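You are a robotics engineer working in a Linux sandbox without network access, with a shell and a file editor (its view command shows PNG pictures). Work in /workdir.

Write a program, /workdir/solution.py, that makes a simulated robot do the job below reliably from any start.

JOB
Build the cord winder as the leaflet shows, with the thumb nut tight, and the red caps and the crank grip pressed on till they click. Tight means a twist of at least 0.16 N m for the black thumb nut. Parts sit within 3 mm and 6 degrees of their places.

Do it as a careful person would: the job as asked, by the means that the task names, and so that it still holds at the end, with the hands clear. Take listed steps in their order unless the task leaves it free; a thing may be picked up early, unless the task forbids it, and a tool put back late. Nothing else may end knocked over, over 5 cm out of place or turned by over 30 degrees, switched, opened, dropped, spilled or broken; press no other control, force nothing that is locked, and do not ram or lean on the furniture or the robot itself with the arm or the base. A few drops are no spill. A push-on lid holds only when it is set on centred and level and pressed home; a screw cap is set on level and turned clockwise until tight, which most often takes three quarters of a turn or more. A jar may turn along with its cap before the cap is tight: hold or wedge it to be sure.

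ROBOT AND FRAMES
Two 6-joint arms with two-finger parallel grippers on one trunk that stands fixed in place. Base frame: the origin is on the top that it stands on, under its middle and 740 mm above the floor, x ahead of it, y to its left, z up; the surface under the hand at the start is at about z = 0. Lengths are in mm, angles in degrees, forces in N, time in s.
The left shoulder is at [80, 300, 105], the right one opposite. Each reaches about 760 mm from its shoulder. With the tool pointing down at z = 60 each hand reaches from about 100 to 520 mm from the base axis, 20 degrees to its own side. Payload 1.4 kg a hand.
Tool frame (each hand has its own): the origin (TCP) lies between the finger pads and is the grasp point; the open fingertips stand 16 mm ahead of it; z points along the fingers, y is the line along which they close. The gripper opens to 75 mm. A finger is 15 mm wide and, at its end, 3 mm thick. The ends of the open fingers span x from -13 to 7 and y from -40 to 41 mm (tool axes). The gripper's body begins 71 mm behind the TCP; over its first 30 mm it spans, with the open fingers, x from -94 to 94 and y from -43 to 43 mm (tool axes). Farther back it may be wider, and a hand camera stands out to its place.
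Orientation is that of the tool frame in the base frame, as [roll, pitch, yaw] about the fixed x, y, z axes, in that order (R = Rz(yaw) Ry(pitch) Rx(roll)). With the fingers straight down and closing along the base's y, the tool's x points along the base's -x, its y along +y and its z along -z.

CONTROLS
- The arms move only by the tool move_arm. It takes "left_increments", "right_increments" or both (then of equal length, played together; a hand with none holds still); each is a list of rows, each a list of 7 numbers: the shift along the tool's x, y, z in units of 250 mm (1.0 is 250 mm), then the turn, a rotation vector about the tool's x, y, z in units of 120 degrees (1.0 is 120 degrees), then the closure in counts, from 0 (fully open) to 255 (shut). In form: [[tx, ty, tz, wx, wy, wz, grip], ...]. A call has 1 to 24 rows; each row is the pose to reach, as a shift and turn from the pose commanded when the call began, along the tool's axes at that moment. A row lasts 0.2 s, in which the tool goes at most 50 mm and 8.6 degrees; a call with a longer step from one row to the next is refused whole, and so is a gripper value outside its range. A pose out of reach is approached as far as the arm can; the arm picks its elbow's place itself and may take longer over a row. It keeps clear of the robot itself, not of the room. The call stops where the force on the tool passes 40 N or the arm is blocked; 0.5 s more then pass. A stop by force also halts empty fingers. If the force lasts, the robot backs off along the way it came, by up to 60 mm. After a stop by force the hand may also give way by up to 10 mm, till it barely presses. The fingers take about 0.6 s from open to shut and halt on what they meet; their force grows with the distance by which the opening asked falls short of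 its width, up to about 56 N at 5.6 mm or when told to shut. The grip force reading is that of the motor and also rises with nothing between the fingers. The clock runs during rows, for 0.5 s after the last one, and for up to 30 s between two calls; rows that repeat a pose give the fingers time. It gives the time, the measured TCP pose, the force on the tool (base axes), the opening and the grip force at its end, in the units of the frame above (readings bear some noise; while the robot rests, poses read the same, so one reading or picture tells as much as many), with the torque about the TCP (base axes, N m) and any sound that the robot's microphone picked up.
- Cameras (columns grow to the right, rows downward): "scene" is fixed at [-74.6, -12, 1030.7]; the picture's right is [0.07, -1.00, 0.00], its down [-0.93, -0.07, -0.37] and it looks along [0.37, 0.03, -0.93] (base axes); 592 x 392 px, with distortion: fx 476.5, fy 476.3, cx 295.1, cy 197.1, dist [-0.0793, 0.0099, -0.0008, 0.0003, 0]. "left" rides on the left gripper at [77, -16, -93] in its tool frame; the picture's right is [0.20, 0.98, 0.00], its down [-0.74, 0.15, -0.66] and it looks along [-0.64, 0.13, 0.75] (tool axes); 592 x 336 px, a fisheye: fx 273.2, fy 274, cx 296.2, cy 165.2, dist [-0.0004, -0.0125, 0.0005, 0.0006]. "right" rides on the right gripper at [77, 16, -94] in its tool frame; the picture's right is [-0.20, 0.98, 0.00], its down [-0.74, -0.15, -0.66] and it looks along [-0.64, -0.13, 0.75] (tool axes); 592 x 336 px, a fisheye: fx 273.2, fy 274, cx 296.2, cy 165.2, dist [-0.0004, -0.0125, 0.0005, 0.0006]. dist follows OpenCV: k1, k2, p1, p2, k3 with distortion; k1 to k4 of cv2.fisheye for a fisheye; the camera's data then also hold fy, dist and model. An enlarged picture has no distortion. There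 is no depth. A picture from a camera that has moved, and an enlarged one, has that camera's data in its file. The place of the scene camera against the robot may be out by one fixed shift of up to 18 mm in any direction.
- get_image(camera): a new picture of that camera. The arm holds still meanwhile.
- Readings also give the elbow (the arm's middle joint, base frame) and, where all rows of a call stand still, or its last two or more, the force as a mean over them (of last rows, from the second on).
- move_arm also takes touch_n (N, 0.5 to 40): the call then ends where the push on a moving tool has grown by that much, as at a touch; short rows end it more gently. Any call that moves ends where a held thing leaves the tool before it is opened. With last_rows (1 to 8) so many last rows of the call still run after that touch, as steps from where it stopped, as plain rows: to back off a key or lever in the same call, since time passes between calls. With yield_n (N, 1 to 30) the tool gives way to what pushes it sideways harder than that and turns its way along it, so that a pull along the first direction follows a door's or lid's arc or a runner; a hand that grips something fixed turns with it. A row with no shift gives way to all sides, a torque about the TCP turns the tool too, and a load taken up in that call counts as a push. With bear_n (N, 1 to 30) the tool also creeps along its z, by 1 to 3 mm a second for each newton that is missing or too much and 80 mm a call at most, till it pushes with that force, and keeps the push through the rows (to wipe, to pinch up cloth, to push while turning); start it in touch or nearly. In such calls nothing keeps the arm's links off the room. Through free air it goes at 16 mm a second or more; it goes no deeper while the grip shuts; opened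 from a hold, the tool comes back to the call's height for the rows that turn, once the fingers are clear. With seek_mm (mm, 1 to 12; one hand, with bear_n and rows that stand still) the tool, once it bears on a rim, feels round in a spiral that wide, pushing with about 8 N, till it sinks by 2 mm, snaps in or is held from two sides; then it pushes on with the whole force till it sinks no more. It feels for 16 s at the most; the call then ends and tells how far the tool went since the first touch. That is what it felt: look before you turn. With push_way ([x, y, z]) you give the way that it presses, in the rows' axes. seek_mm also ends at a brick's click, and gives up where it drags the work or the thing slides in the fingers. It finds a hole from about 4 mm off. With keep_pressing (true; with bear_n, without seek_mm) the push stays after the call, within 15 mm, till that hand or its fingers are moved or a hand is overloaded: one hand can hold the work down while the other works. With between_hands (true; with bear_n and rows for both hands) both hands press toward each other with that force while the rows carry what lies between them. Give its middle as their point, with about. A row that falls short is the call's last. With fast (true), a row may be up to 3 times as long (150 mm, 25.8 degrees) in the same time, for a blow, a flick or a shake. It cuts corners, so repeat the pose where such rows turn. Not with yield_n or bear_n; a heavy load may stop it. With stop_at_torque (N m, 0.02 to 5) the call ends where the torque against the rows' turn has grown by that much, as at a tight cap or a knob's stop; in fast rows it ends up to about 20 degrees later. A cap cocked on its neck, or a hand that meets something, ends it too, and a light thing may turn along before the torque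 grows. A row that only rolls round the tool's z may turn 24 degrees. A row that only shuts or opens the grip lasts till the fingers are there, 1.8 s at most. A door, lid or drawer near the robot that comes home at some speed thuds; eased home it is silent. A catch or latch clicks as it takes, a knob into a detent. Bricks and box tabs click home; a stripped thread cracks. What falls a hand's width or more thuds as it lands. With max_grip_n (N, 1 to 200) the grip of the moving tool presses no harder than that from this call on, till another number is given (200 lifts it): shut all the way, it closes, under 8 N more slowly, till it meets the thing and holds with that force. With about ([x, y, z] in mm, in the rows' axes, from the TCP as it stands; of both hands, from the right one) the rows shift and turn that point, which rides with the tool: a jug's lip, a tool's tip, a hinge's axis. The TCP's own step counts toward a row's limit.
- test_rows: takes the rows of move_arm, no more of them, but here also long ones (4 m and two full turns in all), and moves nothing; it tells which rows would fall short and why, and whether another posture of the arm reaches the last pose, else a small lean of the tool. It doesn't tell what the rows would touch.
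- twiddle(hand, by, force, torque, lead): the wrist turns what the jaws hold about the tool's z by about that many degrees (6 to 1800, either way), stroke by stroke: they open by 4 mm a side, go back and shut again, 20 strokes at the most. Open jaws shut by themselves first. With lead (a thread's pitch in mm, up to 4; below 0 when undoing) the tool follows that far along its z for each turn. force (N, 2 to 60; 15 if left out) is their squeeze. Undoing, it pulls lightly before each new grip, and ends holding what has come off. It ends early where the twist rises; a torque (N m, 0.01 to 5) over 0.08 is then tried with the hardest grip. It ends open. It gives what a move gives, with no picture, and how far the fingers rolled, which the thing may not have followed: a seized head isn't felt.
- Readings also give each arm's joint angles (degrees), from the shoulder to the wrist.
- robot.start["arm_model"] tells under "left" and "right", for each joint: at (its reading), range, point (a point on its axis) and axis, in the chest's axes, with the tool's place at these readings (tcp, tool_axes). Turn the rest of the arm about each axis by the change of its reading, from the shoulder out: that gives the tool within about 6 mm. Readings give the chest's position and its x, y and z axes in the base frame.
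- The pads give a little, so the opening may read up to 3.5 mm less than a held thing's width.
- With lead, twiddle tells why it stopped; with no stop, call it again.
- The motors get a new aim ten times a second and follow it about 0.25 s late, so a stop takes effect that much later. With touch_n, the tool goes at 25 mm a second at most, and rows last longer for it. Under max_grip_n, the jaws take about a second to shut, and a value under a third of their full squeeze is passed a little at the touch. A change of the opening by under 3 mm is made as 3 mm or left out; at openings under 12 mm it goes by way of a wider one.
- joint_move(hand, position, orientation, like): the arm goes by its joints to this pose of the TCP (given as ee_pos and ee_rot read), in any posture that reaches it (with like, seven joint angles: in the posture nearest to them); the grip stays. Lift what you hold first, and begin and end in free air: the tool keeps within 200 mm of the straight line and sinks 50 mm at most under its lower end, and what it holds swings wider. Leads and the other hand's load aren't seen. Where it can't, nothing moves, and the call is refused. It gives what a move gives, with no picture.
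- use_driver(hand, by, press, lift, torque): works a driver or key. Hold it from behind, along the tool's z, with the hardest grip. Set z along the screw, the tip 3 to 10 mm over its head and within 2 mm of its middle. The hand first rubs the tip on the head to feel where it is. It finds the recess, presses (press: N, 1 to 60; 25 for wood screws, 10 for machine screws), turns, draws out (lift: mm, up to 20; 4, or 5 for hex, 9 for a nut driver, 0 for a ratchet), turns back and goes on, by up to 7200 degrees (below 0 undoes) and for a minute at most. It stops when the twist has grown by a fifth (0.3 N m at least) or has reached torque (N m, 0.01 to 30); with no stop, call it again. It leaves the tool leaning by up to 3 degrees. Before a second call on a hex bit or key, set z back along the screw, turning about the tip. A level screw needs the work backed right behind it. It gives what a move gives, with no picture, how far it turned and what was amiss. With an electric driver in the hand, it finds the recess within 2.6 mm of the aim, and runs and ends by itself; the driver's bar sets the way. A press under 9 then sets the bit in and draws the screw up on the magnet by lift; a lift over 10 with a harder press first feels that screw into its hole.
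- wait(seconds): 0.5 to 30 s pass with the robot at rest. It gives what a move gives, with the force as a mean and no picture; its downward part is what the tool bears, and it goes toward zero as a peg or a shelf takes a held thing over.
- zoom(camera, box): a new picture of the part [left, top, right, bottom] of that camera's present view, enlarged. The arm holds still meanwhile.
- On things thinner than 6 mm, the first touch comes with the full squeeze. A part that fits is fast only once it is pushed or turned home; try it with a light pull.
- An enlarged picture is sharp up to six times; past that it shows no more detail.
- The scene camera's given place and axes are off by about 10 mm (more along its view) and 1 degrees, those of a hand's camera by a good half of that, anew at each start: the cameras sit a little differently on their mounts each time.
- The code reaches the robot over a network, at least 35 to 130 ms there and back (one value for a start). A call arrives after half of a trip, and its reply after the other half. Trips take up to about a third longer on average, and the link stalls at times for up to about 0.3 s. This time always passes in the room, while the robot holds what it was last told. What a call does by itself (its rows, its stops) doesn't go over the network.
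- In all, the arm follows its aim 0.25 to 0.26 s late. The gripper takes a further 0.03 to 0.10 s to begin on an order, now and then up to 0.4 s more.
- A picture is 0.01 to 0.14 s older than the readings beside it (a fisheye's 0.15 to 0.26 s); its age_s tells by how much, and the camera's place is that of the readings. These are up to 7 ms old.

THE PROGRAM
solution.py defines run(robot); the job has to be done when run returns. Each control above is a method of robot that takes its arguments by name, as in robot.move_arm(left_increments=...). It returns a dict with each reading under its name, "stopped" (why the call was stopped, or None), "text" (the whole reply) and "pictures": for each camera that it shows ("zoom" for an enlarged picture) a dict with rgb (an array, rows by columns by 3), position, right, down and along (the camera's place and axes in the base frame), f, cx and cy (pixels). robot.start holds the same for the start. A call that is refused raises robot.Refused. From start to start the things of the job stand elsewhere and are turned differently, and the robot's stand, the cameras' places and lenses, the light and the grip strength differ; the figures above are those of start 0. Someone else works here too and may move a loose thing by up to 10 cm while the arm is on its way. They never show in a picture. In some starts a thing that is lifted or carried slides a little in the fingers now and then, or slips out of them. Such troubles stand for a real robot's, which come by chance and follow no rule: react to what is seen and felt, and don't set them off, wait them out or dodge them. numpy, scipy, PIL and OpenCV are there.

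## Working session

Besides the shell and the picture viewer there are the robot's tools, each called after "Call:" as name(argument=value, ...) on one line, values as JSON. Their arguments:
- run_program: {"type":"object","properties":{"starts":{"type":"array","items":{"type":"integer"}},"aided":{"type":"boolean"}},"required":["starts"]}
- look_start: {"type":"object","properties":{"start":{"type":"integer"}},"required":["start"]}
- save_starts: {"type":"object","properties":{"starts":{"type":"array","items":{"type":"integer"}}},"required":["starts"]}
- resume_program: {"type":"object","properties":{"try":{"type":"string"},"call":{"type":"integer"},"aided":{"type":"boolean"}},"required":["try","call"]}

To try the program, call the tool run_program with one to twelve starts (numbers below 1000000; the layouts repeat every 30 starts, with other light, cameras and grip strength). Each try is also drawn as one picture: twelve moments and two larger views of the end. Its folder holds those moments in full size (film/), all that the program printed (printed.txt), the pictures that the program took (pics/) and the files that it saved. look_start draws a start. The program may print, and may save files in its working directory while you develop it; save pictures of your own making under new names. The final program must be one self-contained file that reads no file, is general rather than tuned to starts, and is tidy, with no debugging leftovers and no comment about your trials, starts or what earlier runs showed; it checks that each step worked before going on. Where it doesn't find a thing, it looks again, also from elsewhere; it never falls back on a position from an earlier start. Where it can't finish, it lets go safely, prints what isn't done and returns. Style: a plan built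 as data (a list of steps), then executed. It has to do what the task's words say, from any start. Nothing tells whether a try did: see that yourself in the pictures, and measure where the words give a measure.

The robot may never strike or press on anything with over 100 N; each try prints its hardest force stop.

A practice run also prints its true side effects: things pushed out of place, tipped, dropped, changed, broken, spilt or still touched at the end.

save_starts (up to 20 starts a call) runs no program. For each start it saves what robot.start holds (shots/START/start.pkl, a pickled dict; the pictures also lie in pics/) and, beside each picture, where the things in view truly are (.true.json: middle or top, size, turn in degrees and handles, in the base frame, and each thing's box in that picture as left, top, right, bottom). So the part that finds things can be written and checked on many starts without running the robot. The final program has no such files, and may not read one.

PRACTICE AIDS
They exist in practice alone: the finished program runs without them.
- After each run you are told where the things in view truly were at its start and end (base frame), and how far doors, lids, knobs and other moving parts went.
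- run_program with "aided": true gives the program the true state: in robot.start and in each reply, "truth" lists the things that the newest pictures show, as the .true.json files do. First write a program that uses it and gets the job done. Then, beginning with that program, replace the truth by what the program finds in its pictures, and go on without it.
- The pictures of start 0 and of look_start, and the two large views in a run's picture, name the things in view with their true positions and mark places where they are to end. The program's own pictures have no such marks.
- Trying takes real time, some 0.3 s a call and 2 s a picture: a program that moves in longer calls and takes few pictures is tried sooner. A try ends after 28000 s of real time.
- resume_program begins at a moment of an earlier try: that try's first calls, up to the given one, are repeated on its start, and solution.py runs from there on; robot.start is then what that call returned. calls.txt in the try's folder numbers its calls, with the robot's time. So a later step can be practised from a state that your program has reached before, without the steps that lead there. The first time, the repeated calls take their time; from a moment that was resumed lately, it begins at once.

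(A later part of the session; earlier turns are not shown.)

```bash
cd /workdir && cat src/d_arm.py src/e_table.py
```

```text
# ------------------------------------------------------------------ one arm

# How far each joint trails its command while it slides (degrees).
JOINT_LAG = np.array([0.15, 0.45, 0.4, 0.3, 0.22, 0.2])
# How far a joint is sent back before a small move, so that it doesn't stick (degrees).
RUN_UP = 1.3
# How far the arm's calibration may go: its stand (shift, turn), joints 2 to 6, the hand (shift, turn)
# and the lean of its foot.
CALIBRATION_SPREAD = np.array([60, 60, 5, 20, 1, 1, 3, 3, 3, 1.5, 1.5, 2, 0.3, 0.3, 0.3, 0.4, 1.2])


class Trouble(Exception):
    """A step didn't work out; the text says what was seen or felt."""


class Arm:
    """Moves one arm in the working frame and takes pictures with its camera."""

    def __init__(self, robot, name):
        self.robot, self.name, self.side = robot, name, SIDES[name]
        self.reply, self.lens = robot.start, robot.start["pictures"][name]
        self.aim = self.reading()
        self.bias, self.grip, self.heard = np.zeros(6), 0, ""
        camera = shift(*self.lens["position"])
        axes = np.array([self.lens[axis] for axis in ("right", "down", "along")]).T
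        camera[:3, :3] = Rotation.from_matrix(axes).as_matrix()
        self.set_mount(inverse(self.aim) @ camera)
        self.grey = table_grey(self.lens["rgb"])
        self.set_calibration(np.zeros(len(CALIBRATION_SPREAD)))
        self.load = None

    def set_mount(self, mount):
        self.mount, self.solids = mount, PALM + camera_solids(mount)

    def set_calibration(self, values):
        self.calibration = values
        foot = np.array([60, 300 * self.side, 0])
        leaning = motion(np.radians([0, 0, 0, *values[15:], 0]), foot)
        self.stand = inverse(shift(*values[:3]) @ spin(2, values[3])) @ leaning
        self.foot = carry(self.stand, foot)[:2]
        self.offsets = np.r_[0, values[4:9]]
        self.hand = motion(np.r_[values[9:12], np.radians(values[12:15])], np.zeros(3))

    def correct(self, move, view):
        """Takes the arm, and the view that it has just taken, to be off by this move hereabouts."""
        self.stand = move @ self.stand
        view.camera, view.hand = move @ view.camera, [body.moved(move) for body in view.hand]

    def reading(self):
        pose = shift(*self.reply[self.name + "_ee_pos"])
        pose[:3, :3] = Rotation.from_euler("xyz", self.reply[self.name + "_ee_rot"], degrees=True).as_matrix()
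        return pose

    @property
    def joints(self):
        return solve_joints(self.side, self.reading())

    @property
    def opening(self):
        return self.reply[self.name + "_width"]

    @property
    def tool(self):
        return self.tool_at(self.joints)

    def tool_at(self, q):
        return self.stand @ links(self.side, q + self.offsets)[-1] @ self.hand

    def joints_for(self, tool):
        return solve_joints(self.side, inverse(self.stand) @ tool @ inverse(self.hand)) - self.offsets

    def bearing_to(self, point):
        """The direction in which the arm points when it reaches for the point."""
        return heading(point[:2] - self.foot)

    def reach_to(self, point):
        return np.linalg.norm(point[:2] - self.foot)

    def rows(self, poses):
        steps = [step_of(inverse(self.aim) @ pose, np.zeros(3)) for pose in poses]
        return {self.name + "_increments":
                [[*(step[:3] / 250).tolist(), *(np.degrees(step[3:]) / 120).tolist(), self.grip] for step in steps]}

    def unfolded(self, joints):
        """Whether the arm keeps clear of itself at these joint angles, with some to spare."""
        poses = [links(self.side, q + [0, -1.5, 1.5, 0, 0, 0])[-1] for q in joints if q[2] > 122]
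        return not poses or "fall short" not in self.robot.test_rows(**self.rows(poses))["text"]

    def command(self, path, **options):
        """Sends the joint angles of the path as rows. A stop on torque is told; any other is trouble."""
        poses = [links(self.side, q)[-1] for q in path]
        self.heard = ""
        for first in range(0, len(poses), 24):
            self.reply = self.robot.move_arm(**self.rows(poses[first:first + 24]), **options)
            self.heard += str(self.reply.get("heard") or "")
            self.aim = poses[first:first + 24][-1]
            stopped = self.reply["stopped"] or ("out of reach" in self.reply["text"] and "out of reach")
            if stopped:
                dbg('STOPPED', stopped, self.opening, self.heard, self.tool[:3, 3], self.reply['text'] if 'reach' in stopped else '')
                self.aim = self.reading()
                if "torque grew" in stopped:
                    return False
                raise Trouble(f"the {self.name} arm was stopped: {stopped}")
        return True

    def follow(self, waypoints, pace=30.0, free=True, **options):
        """Goes through joint waypoints by at most pace mm a row, making up for the joints' lag."""
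        start = self.joints
        path, last = [], solve_joints(self.side, self.aim)
        for before, q in zip([start] + waypoints, waypoints):
            goal = q + self.bias + JOINT_LAG * np.clip((q - before) / 0.25, -1, 1)
            path += self.between(last, goal, pace)
            last = goal
        done = self.command(path + [last], **options)
        if done and free:
            moved = np.abs(waypoints[-1] - ([start] + waypoints)[-2]) > 0.8
            self.bias += np.where(moved, 0.2, 0.05) * np.clip(waypoints[-1] - self.joints, -1.5, 1.5)
        return done

    def relax(self):
        """Stops pushing: the aim comes back to where the arm is."""
        self.follow([self.joints], free=False)

    def nudge(self, turns):
        """Turns some joints by small angles while the others stay."""
        way = np.sign(turns)
        goal = self.joints + self.bias + turns + JOINT_LAG * way
        self.command([goal - RUN_UP * way] * 3 + [goal] * 2)

    def slopes(self, point):
        """How far a point that rides with the tool goes for a degree of each joint."""
        q, local = self.joints, carry(inverse(self.tool), point)
        return np.array([carry(self.tool_at(q + turn), local) - point for turn in np.eye(6)]).T

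    def between(self, first, last, pace):
        """Evenly spaced joint angles after first and up to last, no row longer than pace."""
        count = 1
        while True:
            path = [first + (last - first) * k / count for k in range(count + 1)]
            poses = [links(self.side, q)[-1] for q in path]
            steps = np.array([step_of(inverse(a) @ b, np.zeros(3)) for a, b in zip(poses, poses[1:])])
            longest = max(np.linalg.norm(steps[:, :3], axis=1).max() / pace,
                          np.degrees(np.linalg.norm(steps[:, 3:], axis=1).max()) / min(8.0, 2 + pace / 4))
            if longest <= 1:
                return path[1:]
            count = max(count + 1, int(count * longest))

    def line(self, goal, pace=10.0, free=True, **options):
        """Takes the tool straight to the goal."""
        start = self.tool
        step = step_of(goal @ inverse(start), start[:3, 3])
        count = int(max(np.linalg.norm(step[:3]) / 25, np.degrees(np.linalg.norm(step[3:])) / 8)) + 1
        waypoints = [self.joints_for(motion(step * k / count, start[:3, 3]) @ start) for k in range(1, count + 1)]
        if min(map(joint_room, waypoints)) < -3:
            raise Trouble(f"the {self.name} arm can't reach that far")
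        return self.follow(waypoints, pace, free, **options)

    def settle(self, goal, within, tries=4):
        """Goes to the goal and corrects till the tool is within so many mm of it."""
        for _ in range(tries):
            self.line(goal)
            if np.linalg.norm(self.tool[:3, 3] - goal[:3, 3]) < within:
                return

    def set_opening(self, opening, **options):
        self.grip = int(round(255 * (1 - np.clip(opening / FULL_OPENING, 0, 1))))
        self.command([solve_joints(self.side, self.aim)] * 2, **options)

    def grips(self, kind):
        return abs(self.opening + 1 - kind.width) < 3

    def pixels(self, points):
        """Where points of the working frame lie in the camera's plain picture."""
        local = carry(inverse(self.tool @ self.mount), np.atleast_2d(points))
        angle = np.minimum(np.arctan2(np.hypot(local[:, 0], local[:, 1]), local[:, 2]), 1.3)
        bent = angle * (1 + np.polyval([*self.lens["dist"][::-1], 0], angle ** 2))
        flat = unit(local[:, :2]) * bent[:, None]
        return flat * [self.lens["f"], self.lens["fy"]] + [self.lens["cx"], self.lens["cy"]]

    def view(self, box):
        """An enlarged picture of the box."""
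        reply = self.robot.zoom(camera=self.name, box=[float(edge) for edge in box])
        tool = self.tool
        hand = fingers(tool, self.opening) + [Body(PALM, tool)]
        return View(reply["pictures"]["zoom"], tool @ self.mount, hand, self.grey)

    def view_of(self, points, margin=8.0):
        """An enlarged picture that takes in the points, as far as the camera sees them."""
        size = np.array(self.lens["rgb"].shape[1::-1])
        pixels = np.clip(self.pixels(points), 0, size)
        low, high = pixels.min(0), pixels.max(0)
        half = np.clip((high - low).max() / 2 + margin, 45, size[1] / 2)
        middle = np.clip((low + high) / 2, half, size - half)
        return self.view(np.r_[middle - half, middle + half])

    def calibrate_camera(self):
        """Finds the camera's place on the hand from pictures of the fingers at two openings."""
        views = []
        for opening in (FULL_OPENING, FULL_OPENING / 2):
            self.set_opening(opening)
            views.append(self.view((150, 70, 440, 336)))
        self.grey = table_grey(views[0].image)
        for view in views:
            view.grey = self.grey
        tool, shots = self.tool, []
        for view in views:
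            to_last = views[-1].camera @ inverse(view.camera)
            view.camera = views[-1].camera
            shots.append((view, [body.moved(to_last) for body in view.hand[:2]], []))
        fit = Fit(shots, views[-1].camera[:3, 3], [8, 8, 8, 0.5, 0.5, 0.5], (60, 45, 30, 20, 14, 10, 7))
        if fit.quality < 0.5:
            raise Trouble(f"the {self.name} camera doesn't show the fingers where they should be")
        self.set_mount(inverse(fit.move @ tool) @ tool @ self.mount)
        return fit


# ------------------------------------------------------------------ what is on the table

class Part(Body):
    """A loose part; fitted tells whether it is in its place on the winder."""

    def __init__(self, kind, pose):
        super().__init__(kind.solids, pose)
        self.kind, self.fitted, self.merit = kind, False, 1.0

    @property
    def middle(self):
        return carry(self.pose, (0, 0, self.kind.height / 2))


class Table:
    """The things that are known to be there."""

    def __init__(self):
        self.plate, self.leaflet, self.parts = None, None, []

    def bodies(self, but=()):
        return [body for body in (self.plate, self.leaflet, *self.parts) if body and body not in but]

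    def loose(self, kind):
        return [part for part in self.parts if part.kind is kind and not part.fitted]

    def fitted(self, kind):
        return [part for part in self.parts if part.kind is kind and part.fitted]

    def reel(self):
        """The fitted parts that turn together on the shaft."""
        return [part for kind in (ORANGE, PEG, YELLOW, GRIP) for part in self.fitted(kind)]

    def cloud(self, but=()):
        return np.vstack([np.empty((0, 3))] + [body.cloud() for body in self.bodies(but)])


# ------------------------------------------------------------------ finding a way

TRAVEL_FLOOR, TRAVEL_ROOM = 68.0, 14.0


def hand_bodies(arm, tool, opening):
    return fingers(tool, opening) + [Body(arm.solids, tool)]


def clearance(arm, q, opening, cloud, load=None):
    """How near the hand at these joint angles, with a load (in the tool's frame), comes to the cloud."""
    tool = arm.tool_at(q)
    bodies = hand_bodies(arm, tool, opening) + ([load.moved(tool)] if load else [])
    bodies.append(Body([WRIST_MOTOR], arm.stand @ links(arm.side, q + arm.offsets)[3]))
    cloud = cloud[np.abs(cloud[:, :2] - tool[:2, 3]).max(1) < 230]
    room = FAR
    for body in bodies:
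        lowest = min(carry(body.pose, solid.points)[:, 2].min() for solid in body.solids)
        points = carry(inverse(body.pose), cloud[cloud[:, 2] > lowest - FAR])
        room = min(room, *(solid.distance(points) for solid in body.solids))
    return room


def lowest_point(arm, q, opening, load=None):
    tool = arm.tool_at(q)
    return min(body.corners()[:, 2].min()
               for body in hand_bodies(arm, tool, opening) + ([load.moved(tool)] if load else []))


def leaning_out(arm, tool):
    """Joint angles for the tool, leaned outward as far as the wrist's range makes it necessary."""
    bearing = math.radians(arm.bearing_to(tool[:3, 3]))
    axis = np.array([math.sin(bearing), -math.cos(bearing), 0])
    for extra in np.radians(np.arange(0, 50, 2)):
        q = arm.joints_for(motion(np.r_[0, 0, 0, axis * extra], tool[:3, 3]) @ tool)
        if joint_room(q) > 0:
            return q
    return None


def route(arm, goal, cloud):
    """Joint waypoints to the goal that keep clear of things: up, over and down, as low as will do."""
    start, end = arm.joints, arm.joints_for(goal)
    if joint_room(end) < -2:
        raise Trouble(f"the {arm.name} arm can't reach there")
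    ends = [arm.tool, goal]
    rooms = [min(TRAVEL_ROOM, clearance(arm, q, arm.opening, cloud, arm.load) - 3) for q in (start, end)]

    def rise(tool, height):
        return [leaning_out(arm, shift(z=z - tool[2, 3]) @ tool)
                for z in np.linspace(tool[2, 3], height, int(max(height - tool[2, 3], 0) / 20 + 1.9))[1:]]

    def shortfall(q, wanted):
        return wanted - clearance(arm, q, arm.opening, cloud, arm.load)

    best = None
    for height in np.arange(min(tool[2, 3] for tool in ends), 290, 20):
        up, down = rise(ends[0], height), rise(ends[1], height)
        if any(q is None for q in up + down):
            break
        first, last = ([start] + up)[-1], ([end] + down)[-1]
        over = [first] + arm.between(first, last, 15.0)
        faults = [shortfall(q, rooms[0]) for q in up] + [shortfall(q, rooms[1]) for q in down]
        for q in over:
            way = [np.linalg.norm(arm.tool_at(q)[:2, 3] - tool[:2, 3]) for tool in ends]
            faults.append(shortfall(q, min(TRAVEL_ROOM, *(room + 0.2 * far for room, far in zip(rooms, way)))))
            if min(way) > 25:
                faults.append(TRAVEL_FLOOR - lowest_point(arm, q, arm.opening, arm.load))
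        if best is None or max(faults) < best[0]:
            best = max(faults), up + ([end] + down)[::-1]
        if best[0] <= 0:
            break
    if best is None or best[0] > TRAVEL_ROOM - 5:
        raise Trouble(f"there is no free way for the {arm.name} arm")
    return best[1]


def travel(arm, table, goal, but=()):
    arm.set_calibration(arm.calibration)
    arm.follow(route(arm, goal, table.cloud(but)), pace=22.0 if arm.load else 38.0)


def lookout(arm, point, swing, tilt, height):
    """A pose within reach, as near to the wanted one as can be, with the point in view below the fingertips."""
    changes = [(more, up) for more in range(-45, 31, 3) for up in range(-60, 31, 10) if height + up >= 120]
    for more, up in sorted(changes, key=lambda change: abs(change[0]) + abs(change[1]) / 2):
        tool = hand_pose((0, 0, height + up), arm.bearing_to(np.array(point)) + swing, tilt + more)
        camera = (tool @ arm.mount)[:3, 3]
        sight = tool[:3, :3] @ unit(np.array([-0.42, arm.side * 0.1, 1]))
        tool = shift(*(np.array(point) - camera - sight * (point[2] - camera[2]) / sight[2])) @ tool
        if sight[2] < -0.3 and joint_room(arm.joints_for(tool)) > 1 and arm.reach_to(tool[:3, 3]) > 165:
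            return tool
    raise Trouble(f"the {arm.name} arm can't get a view of that place")


# ------------------------------------------------------------------ calibrating an arm on the plate

WIDE_BOX = (128, 0, 464, 336)
# Where to look for the plate (robot's frame, for the left arm), and the views of it that fix the
# arm's calibration: (swing, tilt, height).
PLATE_GUESSES = [(330, -30, 15), (330, 120, 15), (330, -170, 15), (220, 0, 15)]
PLATE_VIEWS = [(0, 22, 185), (-35, 25, 185), (35, 25, 185), (0, 42, 175), (15, 30, 235), (-15, 12, 175)]


def spot_plate(view):
    """The plate's rough pose in a view that shows most of it, else None."""
    seen = view.cover(view.hand, 6) == 0
    evidence = (seen * (view.colour("plate") * (1 - view.colour("green")) - 0.4)).astype(np.float32)
    cells = np.stack(np.meshgrid(np.arange(-100, 101) * 4.0, np.arange(-100, 101) * 4.0, [18.0]), -1)[:, :, 0]
    best = (0.25, None)
    for yaw in range(-90, 90, 4):
        frame = shift(300) @ spin(2, yaw)
        pixels = view.project(carry(frame, cells))
        score = cv2.blur(sample(evidence, pixels) * view.shows(pixels), (33, 65), borderType=cv2.BORDER_CONSTANT)
        if score.max() > best[0]:
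            row, column = np.unravel_index(score.argmax(), score.shape)
            best = score.max(), frame @ shift(*cells[row, column, :2])
    return best[1]


def fit_plate(view, pose, spread, colour_windows):
    fit = Fit([(view, [Body(PLATE, pose)], view.hand)], pose[:3, 3], spread, colour_windows)
    return fit, fit.move @ pose


def solve_arm(arm, sights):
    """Calibrates the arm so that the cameras' poses agree with the sights of the plate.

    A sight holds joint angles, the camera's pose as seen from the plate and that pose's weight.
    """
    def misfit(values):
        arm.set_calibration(values)
        errors = [weight @ step_of(arm.tool_at(q) @ arm.mount @ inverse(camera), camera[:3, 3])
                  for q, camera, weight in sights]
        return np.r_[np.ravel(errors), (values - usual) / CALIBRATION_SPREAD]

    usual = np.r_[arm.calibration[:2], 0, arm.calibration[3], np.zeros(13)]
    arm.set_calibration(least_squares(misfit, arm.calibration, loss="soft_l1", max_nfev=30).x)


def sight_of(q, view, fit, pose):
    """What a fit of the plate tells about the camera that took the view."""
    lever = np.eye(6)
    lever[:3, 3:] = np.cross(view.camera[:3, 3] - pose[:3, 3], np.eye(3))
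    lever = np.kron(np.eye(2), pose[:3, :3].T) @ lever
    doubt = lever @ np.linalg.inv(fit.information / 20 + 1e-6 * np.eye(6)) @ lever.T
    doubt += np.diag(np.r_[[0.8] * 3, np.radians([0.15] * 3)] ** 2)
    return q, inverse(pose) @ view.camera, np.linalg.inv(np.linalg.cholesky(doubt))


def find_plate(arm):
    """Ties the arm's frame to the plate with one view."""
    for x, y, z in PLATE_GUESSES:
        travel(arm, Table(), lookout(arm, (x, y * arm.side, z), 0, 35, 195))
        view = arm.view(WIDE_BOX)
        pose = spot_plate(view)
        if pose is None:
            continue
        fits = [fit_plate(view, pose @ spin(2, turn), [25, 25, 20, 5, 5, 6], (40, 30, 22, 15, 10, 7, 5))
                for turn in (0, 180)]
        fit, pose = max(fits, key=lambda pair: pair[0].quality)
        if fit.quality > 0.45:
            sight = sight_of(arm.joints, view, fit, pose)
            arm.set_calibration(np.r_[pose[:2, 3], 0, heading(pose[:2, 0]), np.zeros(13)])
            solve_arm(arm, [sight])
            return [(arm.joints, view)], [sight]
    raise Trouble(f"the {arm.name} camera doesn't find the base plate")


def retaken(arm, q, view):
    """The view with its camera and hand where the arm's present calibration puts them."""
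    move = arm.tool_at(q) @ arm.mount @ inverse(view.camera)
    view.camera, view.hand = move @ view.camera, [body.moved(move) for body in view.hand]
    return view


def calibrate_arm(arm, table):
    """Finds where the arm stands from the plate and how far its joints are off; gives the views."""
    shots, sights = find_plate(arm)
    table.plate = Body(PLATE, np.eye(4))
    for swing, tilt, height in PLATE_VIEWS:
        travel(arm, table, lookout(arm, (0, 0, 20), swing * arm.side, tilt, height))
        view = arm.view_of(table.plate.corners(), 20)
        shots.append((arm.joints, view))
        fit, pose = fit_plate(view, np.eye(4), [10, 10, 10, 2, 2, 2], (30, 20, 14, 9, 6))
        if fit.quality > 0.45:
            sights.append(sight_of(arm.joints, view, fit, pose))
            solve_arm(arm, sights)
    for _ in range(2):
        fits = [(q, view, *fit_plate(retaken(arm, q, view), np.eye(4), [1, 1, 1, 0.2, 0.2, 0.2], (6,)))
                for q, view in shots]
        sights = [sight_of(*entry) for entry in fits if entry[2].quality > 0.5]
        if len(sights) < 4:
            raise Trouble(f"the {arm.name} arm's views of the plate don't agree")
        solve_arm(arm, sights)
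    return [retaken(arm, q, view) for q, view in shots]
```

```bash
cd /workdir && cat src/f_survey.py src/g_grasp.py
```

```text
# ------------------------------------------------------------------ finding the leaflet and the parts

def find_leaflet(views, table):
    """The leaflet, from the places where its white margin is brighter than what lies around it."""
    half = LEAFLET_WIDTH / 2
    edge = np.array([(0, y, 0) for y in np.linspace(4 - half, half - 4, 14)]
                    + [(0, side * half, z) for side in (1, -1) for z in range(8, 80, 12)])
    outward = np.where(edge[:, 2:] > 0, np.sign(edge) * [0, 1, 0], -UP)
    probes = carry(LEAFLET_LEAN, edge + outward * np.array([-4, 5, 16])[:, None, None])
    maps = [(view, np.log(view.image[..., 1] + 4), 1.0 - view.cover(view.hand + [table.plate], 3)) for view in views]

    def best_of(xs, ys, yaws):
        places = np.array([(x, y, yaw) for x in xs for y in ys for yaw in yaws])
        turned = {yaw: carry(spin(2, yaw), probes) for yaw in yaws}
        points = np.array([turned[yaw] + (x, y, 0) for x, y, yaw in places], np.float32)
        total, seen = 0.0, 1.0
        for view, brightness, free in maps:
            pixels = view.project(points)
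            level = sample(brightness, pixels)
            weight = (sample(free, pixels) * view.shows(pixels)).min(1)
            total += weight * np.clip((level[:, 0] - level[:, 1:].max(1)) / 0.15, -0.3, 1)
            seen += weight
        scores = (total / seen).mean(1)
        return scores.max(), places[scores.argmax()]

    _, (x, y, yaw) = best_of(range(160, 340, 6), range(-220, 221, 8), range(-9, 10, 3))
    score, (x, y, yaw) = best_of(x + np.arange(-8, 9, 2), y + np.arange(-12, 13, 3), yaw + np.arange(-2, 3))
    dbg('leaflet', score, x, y, yaw)
    return Body(LEAFLET, shift(x, y) @ spin(2, yaw)) if score > 0.25 else None


def turned_to_marks(view, kind, pose, others):
    """The pose, turned about its axis so that studs, holes and pin lie where the colour has gaps."""
    if not len(kind.marks):
        return pose
    poses = [pose @ spin(2, yaw) for yaw in range(0, 360, 2)]
    pixels = view.project(np.array([carry(pose, kind.marks) for pose in poses]))
    face = view.cover([Body(kind.solids[:1], pose @ np.diag([0.95, 0.95, 1, 1]))]) > view.cover(others, 6)
    gaps = cv2.GaussianBlur(np.where(face, 1 - view.colour(kind.colour), 0.1), (0, 0), 2 * view.scale(pose[:3, 3]))
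    return poses[np.argmax((sample(gaps, pixels) * view.shows(pixels)).sum(1))]


def likeness(view, part, others):
    """How fully the part's colour fills its place in the view without spilling over its outline."""
    own, band = view.cover([part]), max(2, round(3 * view.scale(part.middle)))
    free = view.cover(others, 2) == 0
    inside, outside = free & (own > 0), free & (view.cover([part], band) > view.cover([part], 1))
    colour = view.colour(part.kind.colour)
    return colour[inside].sum() / (inside.sum() + 20) - colour[outside].sum() / (outside.sum() + 20)


def fit_resting(view, part, others, reach):
    """The part where it rests according to the view, within reach of where it was thought to be."""
    others = view.near(part, others + view.hand, reach)
    pose = search(view, [part], others, part.middle, reach, True) @ part.pose
    part = Part(part.kind, turned_to_marks(view, part.kind, pose, others))
    turn = 0.01 if lean(part.pose) < 45 and not len(part.kind.marks) else 8
    windows = np.maximum(view.scale(part.middle) * np.array([3, 2, 1.2, 1.2, 0.9, 0.7, 0.7]), [3, 3, 3, 3, 4, 3, 2.5])
    fit = Fit([(view, [part], others)], part.middle, [5, 5, 1, 0.01, 0.01, turn], windows[:3], windows[3:])
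    part = Part(part.kind, fit.move @ part.pose)
    part.merit = fit.quality * likeness(view, part, others)
    return part


TABLE_CELLS = np.stack(np.meshgrid(np.arange(-210.0, 330, 3), np.arange(-450.0, 540, 3), [0.0]), -1)[:, :, 0]
FAIR_MERIT = 0.22


def find_parts(views, kind, known, count):
    """Up to count parts of the kind that the views show beside the known bodies."""
    cells = TABLE_CELLS + UP * kind.solids[0].centre[2]
    pixels = [view.project(cells) for view in views]
    weights = [view.shows(at) * view.scale(cells) for view, at in zip(views, pixels)]
    colours = [sample(view.colour(kind.colour), at) for view, at in zip(views, pixels)]

    def mask(bodies):
        for view, at, weight in zip(views, pixels, weights):
            weight *= 1 - sample(view.cover(bodies or view.hand, 4), at)

    mask(None)
    mask(known)
    found, untried, size = [], np.ones(cells.shape[:2]), int(kind.radius / 2)
    for _ in range(count + 7):
        votes = sum(weight * colour for weight, colour in zip(weights, colours)) / (sum(weights) + 0.8)
        votes = (cv2.blur(votes, (size, size)) - cv2.blur(votes, (3 * size, 3 * size))) * untried
        cell = np.unravel_index(votes.argmax(), votes.shape)
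        if votes[cell] < 0.12 or len(found) == count:
            break
        guess = Part(kind, shift(*cells[cell][:2]))
        best = sorted(views, key=lambda view: -view.clarity(guess, known + found))[:3]
        part = max((fit_resting(view, guess, known + found, 25) for view in best), key=lambda part: part.merit)
        dbg(kind.name, round(votes[cell], 2), cells[cell], part.pose[:2, 3], round(part.merit, 2))
        untried *= np.linalg.norm(cells - cells[cell], axis=2) > kind.radius
        if part.merit > FAIR_MERIT:
            found.append(part)
            mask([part])
    return found


# Places to look at for loose parts (for the left arm), each with the hand's tilt.
LOOKOUTS = [((130, 120, 0), 30), ((150, 240, 0), 25), ((130, 370, 0), 20), ((-70, 320, 0), 5)]
MIRROR_Y = 60.0


def park(arm, table):
    bearing = math.radians(25 * arm.side)
    place = arm.foot + 215 * np.array([math.cos(bearing), math.sin(bearing)])
    travel(arm, table, hand_pose((*place, 175), math.degrees(bearing), 10))


def look_around(arm, table):
    views = []
    for (x, y, z), tilt in LOOKOUTS:
        travel(arm, table, lookout(arm, (x, y if arm.side > 0 else MIRROR_Y - y, z), 0, tilt, 180))
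        views.append(arm.view(WIDE_BOX))
    park(arm, table)
    return views


def survey(arms, table):
    for arm in arms:
        travel(arm, table, hand_pose((300, 380 * arm.side, 150), 25 * arm.side, 8))
        arm.calibrate_camera()
    views = []
    for arm in arms:
        arm.set_opening(0)
        views += calibrate_arm(arm, table) + look_around(arm, table)
        dbg(arm.name, arm.calibration)
    table.leaflet = find_leaflet(views, table)
    for kind in KINDS:
        table.parts += find_parts(views, kind, table.bodies(), kind.count)


# ------------------------------------------------------------------ choosing a grasp

PINCH, FINGERTIP = 11.0, 16.0
HOVER, ABOVE, GAP = 50.0, 22.0, 6.0
PICK_PLAY, RELEASE_PLAY = 13.0, 8.0


class Step:
    """One part to be put on a post that stands at a place on the plate or on a carrier.

    gates: the heights at which the part may catch on its way down, the first being the post's end,
    each with how well the part has to be centred there; seat: the height of the fitted part's foot;
    finish: what brings the part home and lets go of it.
    """

    def __init__(self, name, kind, carrier, at, gates, seat, finish):
        self.name, self.kind, self.carrier, self.finish = name, kind, carrier, finish
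        self.at, self.gates, self.top, self.seat = at, gates, gates[0][0], seat

    def pose(self, table, height):
        """The pose of the part with its foot at this height on the post."""
        return (table.fitted(self.carrier)[0].pose if self.carrier else np.eye(4)) @ shift(*self.at, height)


def grasp_pose(foot, kind, bearing, tilt):
    """The tool as it holds an upright part whose foot is at the given point."""
    corner = (FINGERTIP - PINCH) * math.cos(math.radians(tilt)) + 6 * abs(math.sin(math.radians(tilt)))
    return hand_pose(foot + UP * (kind.tips + corner), bearing, tilt) @ shift(z=-PINCH)


def ease(arm, tools, opening, cloud, load=None):
    """How comfortably the hand takes these poses: 0 with room to spare, below -10 not at all."""
    joints = [arm.joints_for(tool) for tool in tools]
    room = min(map(joint_room, joints))
    if room < 1.5 or min(arm.reach_to(tool[:3, 3]) for tool in tools) < 120:
        return -99.0
    cloud = cloud[cloud[:, 2] > min(lowest_point(arm, q, opening) for q in joints) - 1]
    free = min(clearance(arm, q, opening, cloud, load) for q in joints)
    return -99.0 if free < 1.5 or not arm.unfolded(joints) else 1.5 * min(free - 8, 0) + 0.5 * min(room - 6, 0)


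def best_bearing(arm, point, rate, bearings=None):
    """The rating and bearing that rate best, with a liking for the arm's own direction."""
    own = arm.bearing_to(point)
    best = (-99.0, own)
    for bearing in sorted(own + np.arange(-90, 91, 10) if bearings is None else bearings,
                          key=lambda bearing: abs(wrap(bearing - own))):
        cost = (wrap(bearing - own) / 45) ** 2
        if -cost > best[0]:
            best = max(best, (rate(bearing) - cost, bearing))
    return best


def lowest_hold(step):
    """The height down to which the hand can take the part before the post's end meets its palm."""
    return max(step.seat, step.top - step.kind.tips - 66)


class Grasp:
    """How one arm takes a part and brings it to its post: a tilt, and a bearing at each end."""

    def __init__(self, arm, table, step, part, tilt):
        self.arm, self.part, self.tilt = arm, part, tilt
        kind, cloud = part.kind, table.cloud([part])
        feet = [step.pose(table, height)[:3, 3] for height in (lowest_hold(step), step.top + ABOVE)]

        def rate_pick(bearing):
            tool = grasp_pose(part.pose[:3, 3], kind, bearing, tilt)
            tools = [tool @ shift(z=-back) for back in (0, HOVER / 2, HOVER)] + [shift(z=30) @ tool]
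            return ease(arm, tools, kind.width + PICK_PLAY, cloud)

        def rate_place(bearing):
            tools = [grasp_pose(foot, kind, bearing, tilt) for foot in feet]
            return ease(arm, tools, kind.width + RELEASE_PLAY, cloud)

        place, self.place_bearing = best_bearing(arm, feet[0], rate_place)
        bearings = None
        if len(kind.marks):
            turn = heading(part.pose[:2, 0]) - wanted_yaw(table, kind)
            bearings = [self.place_bearing + turn + more for more in range(0, 360, 60 if kind is ORANGE else 360)]
        pick, self.pick_bearing = best_bearing(arm, part.pose[:3, 3], rate_pick, bearings) if place > -50 else (0, 0)
        self.rating = pick + place - ((tilt - 20) / 12) ** 2


def wanted_yaw(table, kind):
    """The turn of a disc in its place: the crank toward the robot, the holes over the pegs."""
    return wrap(heading(table.fitted(ORANGE)[0].pose[:2, 0]), 60) if kind is YELLOW else 0.0


def choose_grasp(arms, table, step):
    options = [(arm, part) for part in table.loose(step.kind) for arm in arms]
    options.sort(key=lambda option: option[0].reach_to(option[1].pose[:3, 3]))
    best = None
    for arm, part in options:
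        for tilt in (20, 27, 13, 34, 6, 41):
            grasp = Grasp(arm, table, step, part, tilt)
            if best is None or grasp.rating > best.rating:
                best = grasp
            if best.rating > -1.5:
                return best
    if best is None or best.rating < -40:
        raise Trouble(f"no hand can take a {step.kind.name} to its place")
    return best
```

```bash
cd /workdir && cat src/h_work.py
```

```text
# ------------------------------------------------------------------ taking a part

def padded(body, margin):
    corners = body.corners()
    return np.vstack([corners + way * margin for way in np.vstack([np.eye(3), -np.eye(3)])])


def fine_fit(view, part, others, spread, reach, axes=np.eye(4)):
    """The fit of a part that is known to within reach."""
    others = view.near(part, others + view.hand)
    scale = view.scale(part.middle)
    windows = [max(5.0, scale * size) for size in (4, 2.5, 1.6, 1.0, 0.6) if size <= reach]
    by_colour = windows if part.kind.colour not in ("white", "black") else []
    return Fit([(view, [part], others)], part.middle, spread, by_colour,
               windows[len(by_colour):] + [5, 4, 3, 2.5, 2, 2], axes)


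def sight_loose(arm, table, part, reach):
    """Looks at a loose part and brings its pose up to date; gives its foot as the arm sees it."""
    view = arm.view_of(padded(part, reach))
    others = table.bodies([part])
    seen = fit_resting(view, part, others, reach)
    if seen.merit < FAIR_MERIT:
        table.parts.remove(part)
        raise Trouble(f"the {part.kind.name} isn't where it was")
    fit = fine_fit(view, seen, others, [3, 3, 0.7, 0.3, 0.3, 3 if len(part.kind.marks) else 0.01], 1)
    foot = carry(fit.move, seen.pose[:3, 3])
    dbg('sight', part.kind.name, foot - part.pose[:3, 3], 'merit %.2f q %.2f' % (seen.merit, fit.quality))
    part.pose = shift(*foot[:2], part.pose[2, 3]) @ spin(2, heading((fit.move @ seen.pose)[:2, 0]))
    return foot


def centred(pose):
    """The nearest pose in the hand that the two flat pads allow: the axis midway between them."""
    turn = aligning(pose[:3, 2], unit(pose[:3, 2] * [1, 0, 1]))
    return motion(np.r_[0, -pose[1, 3], 0, turn], pose[:3, 3]) @ pose


def sight_held(arm, table, view):
    """Brings the pose of the part in the hand up to date; it may have slid."""
    load, tool, others = arm.load, arm.tool, table.bodies()
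    if not arm.grips(load.kind):
        raise Trouble(f"the {load.kind.name} is no longer in the {arm.name} hand")
    start = Part(load.kind, tool @ centred(load.pose))
    best = 0.0, start.pose
    for drop, reach in ((0, 0.5), (0, 1), (0, 2.5), (4, 4), (8, 4), (13, 4)):
        part = Part(load.kind, tool @ centred(inverse(tool) @ shift(z=-drop) @ start.pose))
        fit = fine_fit(view, part, others, [2 * reach, 0.3, 2 * reach, 0.4, 3 * reach, 0.4], reach, tool)
        if fit.quality > best[0] + 0.03:
            best = fit.quality, fit.move @ part.pose
        if best[0] > 0.85 * load.merit:
            break
    change = step_of(inverse(tool) @ best[1] @ inverse(load.pose), load.pose[:3, 3])
    dbg('held', 'q %.2f' % best[0], (drop, reach), 'change', change[:3], np.degrees(change[3:]), 'at', (inverse(tool) @ best[1])[:3, 3], 'lean %.1f' % lean(best[1]), 'w', arm.opening)
    if best[0] < 0.3:
        raise Trouble(f"the {load.kind.name} can't be made out in the {arm.name} hand")
    load.merit, load.pose = best[0], inverse(tool) @ best[1]


def pick(grasp, table):
    arm, part, kind = grasp.arm, grasp.part, grasp.part.kind

    def tool_for(foot, back):
        return grasp_pose(foot, kind, grasp.pick_bearing, grasp.tilt) @ shift(z=-back)

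    arm.set_opening(kind.width + PICK_PLAY, max_grip_n=200)
    planned = part.pose[:3, 3]
    travel(arm, table, tool_for(planned, HOVER))
    foot = sight_loose(arm, table, part, 20)
    if np.linalg.norm(foot - planned) > 10:
        raise Trouble(f"the {kind.name} has been moved")
    arm.line(tool_for(foot, 16))
    foot = sight_loose(arm, table, part, 5)
    arm.settle(tool_for(foot, 0), 1.8, 3)
    arm.set_opening(0)
    dbg('closed', arm.opening, arm.tool[:3, 3] - tool_for(foot, 0)[:3, 3])
    if not arm.grips(kind):
        raise Trouble(f"the {arm.name} hand didn't get hold of the {kind.name}")
    table.parts.remove(part)
    arm.load = Part(kind, inverse(arm.tool) @ shift(z=foot[2] - part.pose[2, 3]) @ part.pose)
    arm.line(shift(z=25) @ arm.tool)
    sight_held(arm, table, arm.view_of(padded(arm.load.moved(arm.tool), 6)))


# ------------------------------------------------------------------ putting a part on its post

def sight_fixture(arm, table, step, view, reach):
    """Ties the arm's frame to the winder as the view shows it, and notes how the reel is turned."""
    reel, end = table.reel(), step.pose(table, step.top)[:3, 3]
    hand = view.hand + ([arm.load.moved(arm.tool)] if arm.load else [])
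    windows = [max(5.0, view.scale(end) * size) for size in (5, 3, 2, 1.2, 0.6) if size <= reach]
    rounds = windows, windows[-2:] + [4, 3, 2.5, 2, 2]
    targets = [table.plate] + [part for part in table.parts if part.fitted]
    loose = [body for body in table.bodies(targets) if body is not table.leaflet]
    fit = Fit([(view, targets, loose + hand)], end, reach * np.array([1, 1, 1, 0.15, 0.15, 0.15]), *rounds)
    change = step_of(fit.move, end)
    note = ['fixture', 'q %.2f n %d' % (fit.quality, fit.count), change[:3], np.degrees(change[3:])]
    if fit.quality < 0.35:
        dbg(*note)
        raise Trouble(f"the {arm.name} camera doesn't show the winder where it should be")
    arm.correct(inverse(fit.move), view)
    if reel:
        hand = view.hand + ([arm.load.moved(arm.tool)] if arm.load else [])
        axis, play = np.r_[SHAFT, end[2]], 0.4 if step.carrier else 0.01
        fit = Fit([(view, reel, [body for body in targets if body not in reel] + hand)], axis,
                  [play, play, play, play, play, reach], *rounds)
        turn = motion([0, 0, 0, 0, 0, step_of(fit.move, axis)[5]], axis)
        for part in reel:
            part.pose = turn @ part.pose
        arm.correct(turn @ inverse(fit.move), view)
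        change = step_of(fit.move, axis)
        note += ['reel q %.2f' % fit.quality, change[:3], np.degrees(change[3:])]
    dbg(*note)


class Fitting:
    """The moves of the arm that holds a part at its post."""

    def __init__(self, grasp, table, step):
        self.arm, self.bearing, self.tilt = grasp.arm, grasp.place_bearing, grasp.tilt
        self.table, self.step = table, step

    @property
    def foot(self):
        return carry(self.arm.tool, self.arm.load.pose[:3, 3])

    @property
    def height(self):
        return self.foot[2] - self.step.pose(self.table, 0)[2, 3]

    def tool_for(self, height):
        """The tool, near the planned bearing and tilt, with which the part is upright at this height."""
        pose = self.step.pose(self.table, height) @ spin(2, wanted_yaw(self.table, self.step.kind))
        held = hand_pose((0, 0, 0), self.bearing, self.tilt) @ self.arm.load.pose
        held = motion(np.r_[0, 0, 0, aligning(held[:3, 2], UP)], held[:3, 3]) @ held
        turn = heading((inverse(pose) @ held)[:2, 0])
        if len(self.step.kind.marks):
            turn = 60 * round(turn / 60)
        return pose @ spin(2, turn) @ inverse(self.arm.load.pose)

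    def look(self):
        arm, end = self.arm, self.step.pose(self.table, self.step.top)
        below = carry(end, [(x, y, -45) for x, y in around(25)])
        view = arm.view_of(np.vstack([padded(arm.load.moved(arm.tool), 4), below]))
        sight_held(arm, self.table, view)
        sight_fixture(arm, self.table, self.step, view, 1.2)

    def approach(self):
        travel(self.arm, self.table, self.tool_for(self.step.top + ABOVE))
        view = self.arm.view(WIDE_BOX)
        sight_held(self.arm, self.table, view)
        sight_fixture(self.arm, self.table, self.step, view, 3)

    def centre(self, target, within):
        """Nudges the wrist till a turn of the shoulder alone would take the part's foot to the target."""
        for tries_left in range(6, -1, -1):
            self.look()
            slopes = self.arm.slopes(self.foot)[:, [1, 3, 4]]
            turns = np.linalg.solve(slopes, target - self.foot)
            misses = (np.abs(turns) * np.linalg.norm(slopes, axis=0))[1:]
            dbg('miss', misses * np.sign(turns[1:]), 'gap %.1f' % (self.foot[2] - target[2]))
            if np.linalg.norm(misses) < within + 0.05 * (6 - tries_left) or not tries_left:
                return
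            if misses.max() > 4 or self.foot[2] < target[2] + 1.5:
                self.arm.line(self.tool_for(self.height + target[2] + GAP - self.foot[2]), pace=5)
            else:
                self.arm.nudge(np.r_[0, 0, 0, turns[1:] * (misses > 0.6 * within), 0])

    def pass_gate(self, gate, within):
        """Lowers the part through a height where it may catch; tries again, a little aside, if it does."""
        arm = self.arm
        for aside in ((0, 0), (0, 0), (1.2, 0), (-1.2, 0), (0, 1.2), (0, -1.2), (2.2, 0), (-2.2, 0)):
            arm.line(self.tool_for(gate + GAP), pace=6)
            self.centre(self.step.pose(self.table, gate)[:3, 3] + carry(spin(2, self.bearing), (*aside, 0)), within)
            turn = (self.height - gate + 9) / -arm.slopes(self.foot)[2, 1] + JOINT_LAG[1]
            start = arm.joints + arm.bias
            arm.command([start + [0, turn * share, 0, 0, 0, 0] for share in (0, 0.25, 0.45, 0.65, 0.85, 1, 1)])
            dbg('PLUNGE', self.step.name, gate, self.foot - self.step.pose(self.table, gate)[:3, 3], 'F', arm.reply[arm.name + '_force'], 'BLOCKED' * int(self.height > gate - 4.5), arm.heard)
            if self.height < gate - 4.5:
                return
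        raise Trouble(f"the {self.step.name} doesn't go onto its post")

    def lower(self, height):
        self.arm.line(self.tool_for(height), pace=4, free=False)
        dbg('lowered to seat%+.1f: %+.1f' % (height - self.step.seat, self.height - self.step.seat), (self.foot - self.step.pose(self.table, 0)[:3, 3])[:2], 'F', self.arm.reply[self.arm.name + '_force'], 'w', self.arm.opening, self.arm.heard)

    def let_go(self):
        """Opens the hand; the part is from now on taken to be on its seat."""
        arm, post = self.arm, self.step.pose(self.table, self.step.seat)
        arm.relax()
        part = Part(self.step.kind, post @ spin(2, heading((inverse(post) @ arm.tool @ arm.load.pose)[:2, 0])))
        self.above = self.tool_for(self.step.top + ABOVE)
        arm.load, part.fitted = None, True
        self.table.parts.append(part)
        arm.set_opening(self.step.kind.width + RELEASE_PLAY)

    def check_seat(self):
        """Lifts the hand away and makes sure that the part sits on its seat."""
        arm, table, part = self.arm, self.table, self.table.parts[-1]
        arm.line(self.above)
        view = arm.view_of(padded(part, 25))
        sight_fixture(arm, table, self.step, view, 2)
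        fit = fine_fit(view, part, table.bodies([part]), [0.3, 0.3, 4, 1, 1, 2], 2.5)
        change = step_of(fit.move, part.middle)
        dbg('SEATED', self.step.name, 'q %.2f' % fit.quality, change[:3], np.degrees(change[3:]))


def set_down(fitting):
    height = lowest_hold(fitting.step)
    for beyond in (1, 6, 14):
        fitting.lower(height - beyond)
        if fitting.height < height + 2.5:
            return fitting.let_go()
    raise Trouble(f"the {fitting.step.name} sticks on its post")


def press_on(fitting):
    for beyond in (5, 13, 20, 26, 32, 38, 44):
        fitting.lower(fitting.step.seat - beyond)
        if fitting.arm.heard:
            return fitting.let_go()
    raise Trouble(f"the {fitting.step.name} doesn't click")


PITCH, LEAD_IN = 1.25, 6.5


def screw_on(fitting):
    """Runs the nut down in strokes about the shaft, with a light grip, then tightens it."""
    arm, table, step = fitting.arm, fitting.table, fitting.step
    fitting.lower(step.top - LEAD_IN - 3)
    fitting.let_go()
    nut, cloud, own = table.parts[-1], table.cloud(table.parts[-1:]), arm.bearing_to(np.array(SHAFT))
    opening, turned = NUT.width + RELEASE_PLAY + 2, 0.0

    def tool_for(bearing, tilt):
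        height = max(step.seat, step.top - LEAD_IN - PITCH * turned / 360)
        return grasp_pose(np.r_[SHAFT, height], NUT, own + bearing, tilt)

    def stroke_for(tilt):
        ends = [next((bearing for bearing in np.arange(7, 80, 7.0)
                      if ease(arm, [tool_for(way * bearing, tilt)], opening, cloud) < -8), 84) - 7 for way in (1, -1)]
        return np.arange(ends[0], -ends[1] - 1, -7.0)

    tilt = max((20, 27, 15, 34), key=lambda tilt: len(stroke_for(tilt)))
    stroke = stroke_for(tilt)
    dbg('stroke', tilt, stroke[0], stroke[-1])

    def turn(bearings, squeeze, torque, pace):
        """One stroke from a new grip; tells how far it went before the twist rose, if it did."""
        nonlocal turned
        arm.set_opening(opening)
        now = wrap(heading(-arm.tool[:2, 0]) - own)
        back = np.linspace(now, bearings[0], int(abs(now - bearings[0]) / 7) + 2)[1:]
        arm.follow([arm.joints_for(tool_for(bearing, tilt)) for bearing in back], 45)
        arm.set_opening(0, max_grip_n=squeeze)
        if not arm.grips(NUT):
            raise Trouble("the thumb nut isn't on the shaft")
        way = [arm.joints_for(shift(z=-2) @ tool_for(bearing, tilt)) for bearing in bearings[1:]]
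        free = arm.follow(way, pace, free=False, stop_at_torque=torque)
        went = bearings[0] - wrap(heading(-arm.tool[:2, 0]) - own)
        turned += went
        dbg('turned %.0f by %.0f' % (turned, went), free, arm.reply[arm.name + '_torque'], arm.opening, arm.heard)
        arm.relax()
        return None if free else went

    while turned < 4000:
        if turn(stroke, 14, 0.15, 45) is None:
            continue
        slow = np.arange(21, -22, -2.0)
        if any((turn(slow, 200, 0.25, 45) or 99) < 8 for _ in range(3)):
            return arm.set_opening(opening)
    raise Trouble("the thumb nut doesn't come tight")


def fit_part(arms, table, step):
    grasp = choose_grasp(arms, table, step)
    dbg('STEP', step.name, grasp.arm.name, grasp.part.pose[:2, 3], 'tilt', grasp.tilt, 'bearings %.0f %.0f' % (grasp.pick_bearing, grasp.place_bearing), 'rating %.1f' % grasp.rating)
    for other in arms:
        if other is not grasp.arm and other.reach_to(other.tool[:3, 3]) > 230:
            park(other, table)
    pick(grasp, table)
    fitting = Fitting(grasp, table, step)
    fitting.approach()
    for gate, within in step.gates:
        fitting.pass_gate(gate, within)
    step.finish(fitting)
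    fitting.check_seat()


SHAFT_GATES = [(SHAFT_TOP, 1.5), (126.7, 1.3)]
PLAN = [
    *[Step(f"grey roller {n}", ROLLER, None, at, [(PIN_TOP, 0.7)], 46.4, set_down) for n, at in enumerate(PINS, 1)],
    *[Step(f"red cap {n}", CAP, None, at, [(PIN_TOP, 0.7)], 76.9, press_on) for n, at in enumerate(PINS, 1)],
    Step("lower white ring", RING, None, SHAFT, SHAFT_GATES, 20.4, set_down),
    Step("orange disc", ORANGE, None, SHAFT, SHAFT_GATES, 30.4, set_down),
    *[Step(f"blue peg {n}", PEG, ORANGE, at, [(STUD_TOP, 0.8)], 8.0, set_down) for n, at in enumerate(STUDS, 1)],
    Step("yellow disc", YELLOW, None, SHAFT, SHAFT_GATES, 88.4, set_down),
    Step("upper white ring", RING, None, SHAFT, SHAFT_GATES, 116.4, set_down),
    Step("black thumb nut", NUT, None, SHAFT, [(SHAFT_TOP, 0.7)], 126.7, screw_on),
    Step("green crank grip", GRIP, YELLOW, CRANK, [(CRANK_TOP, 0.7)], 8.5, press_on),
]


def run(robot):
    arms, table = [Arm(robot, name) for name in SIDES], Table()
    survey(arms, table)
    for step in PLAN:
        fit_part(arms, table, step)
    for arm in arms:
        park(arm, table)
```

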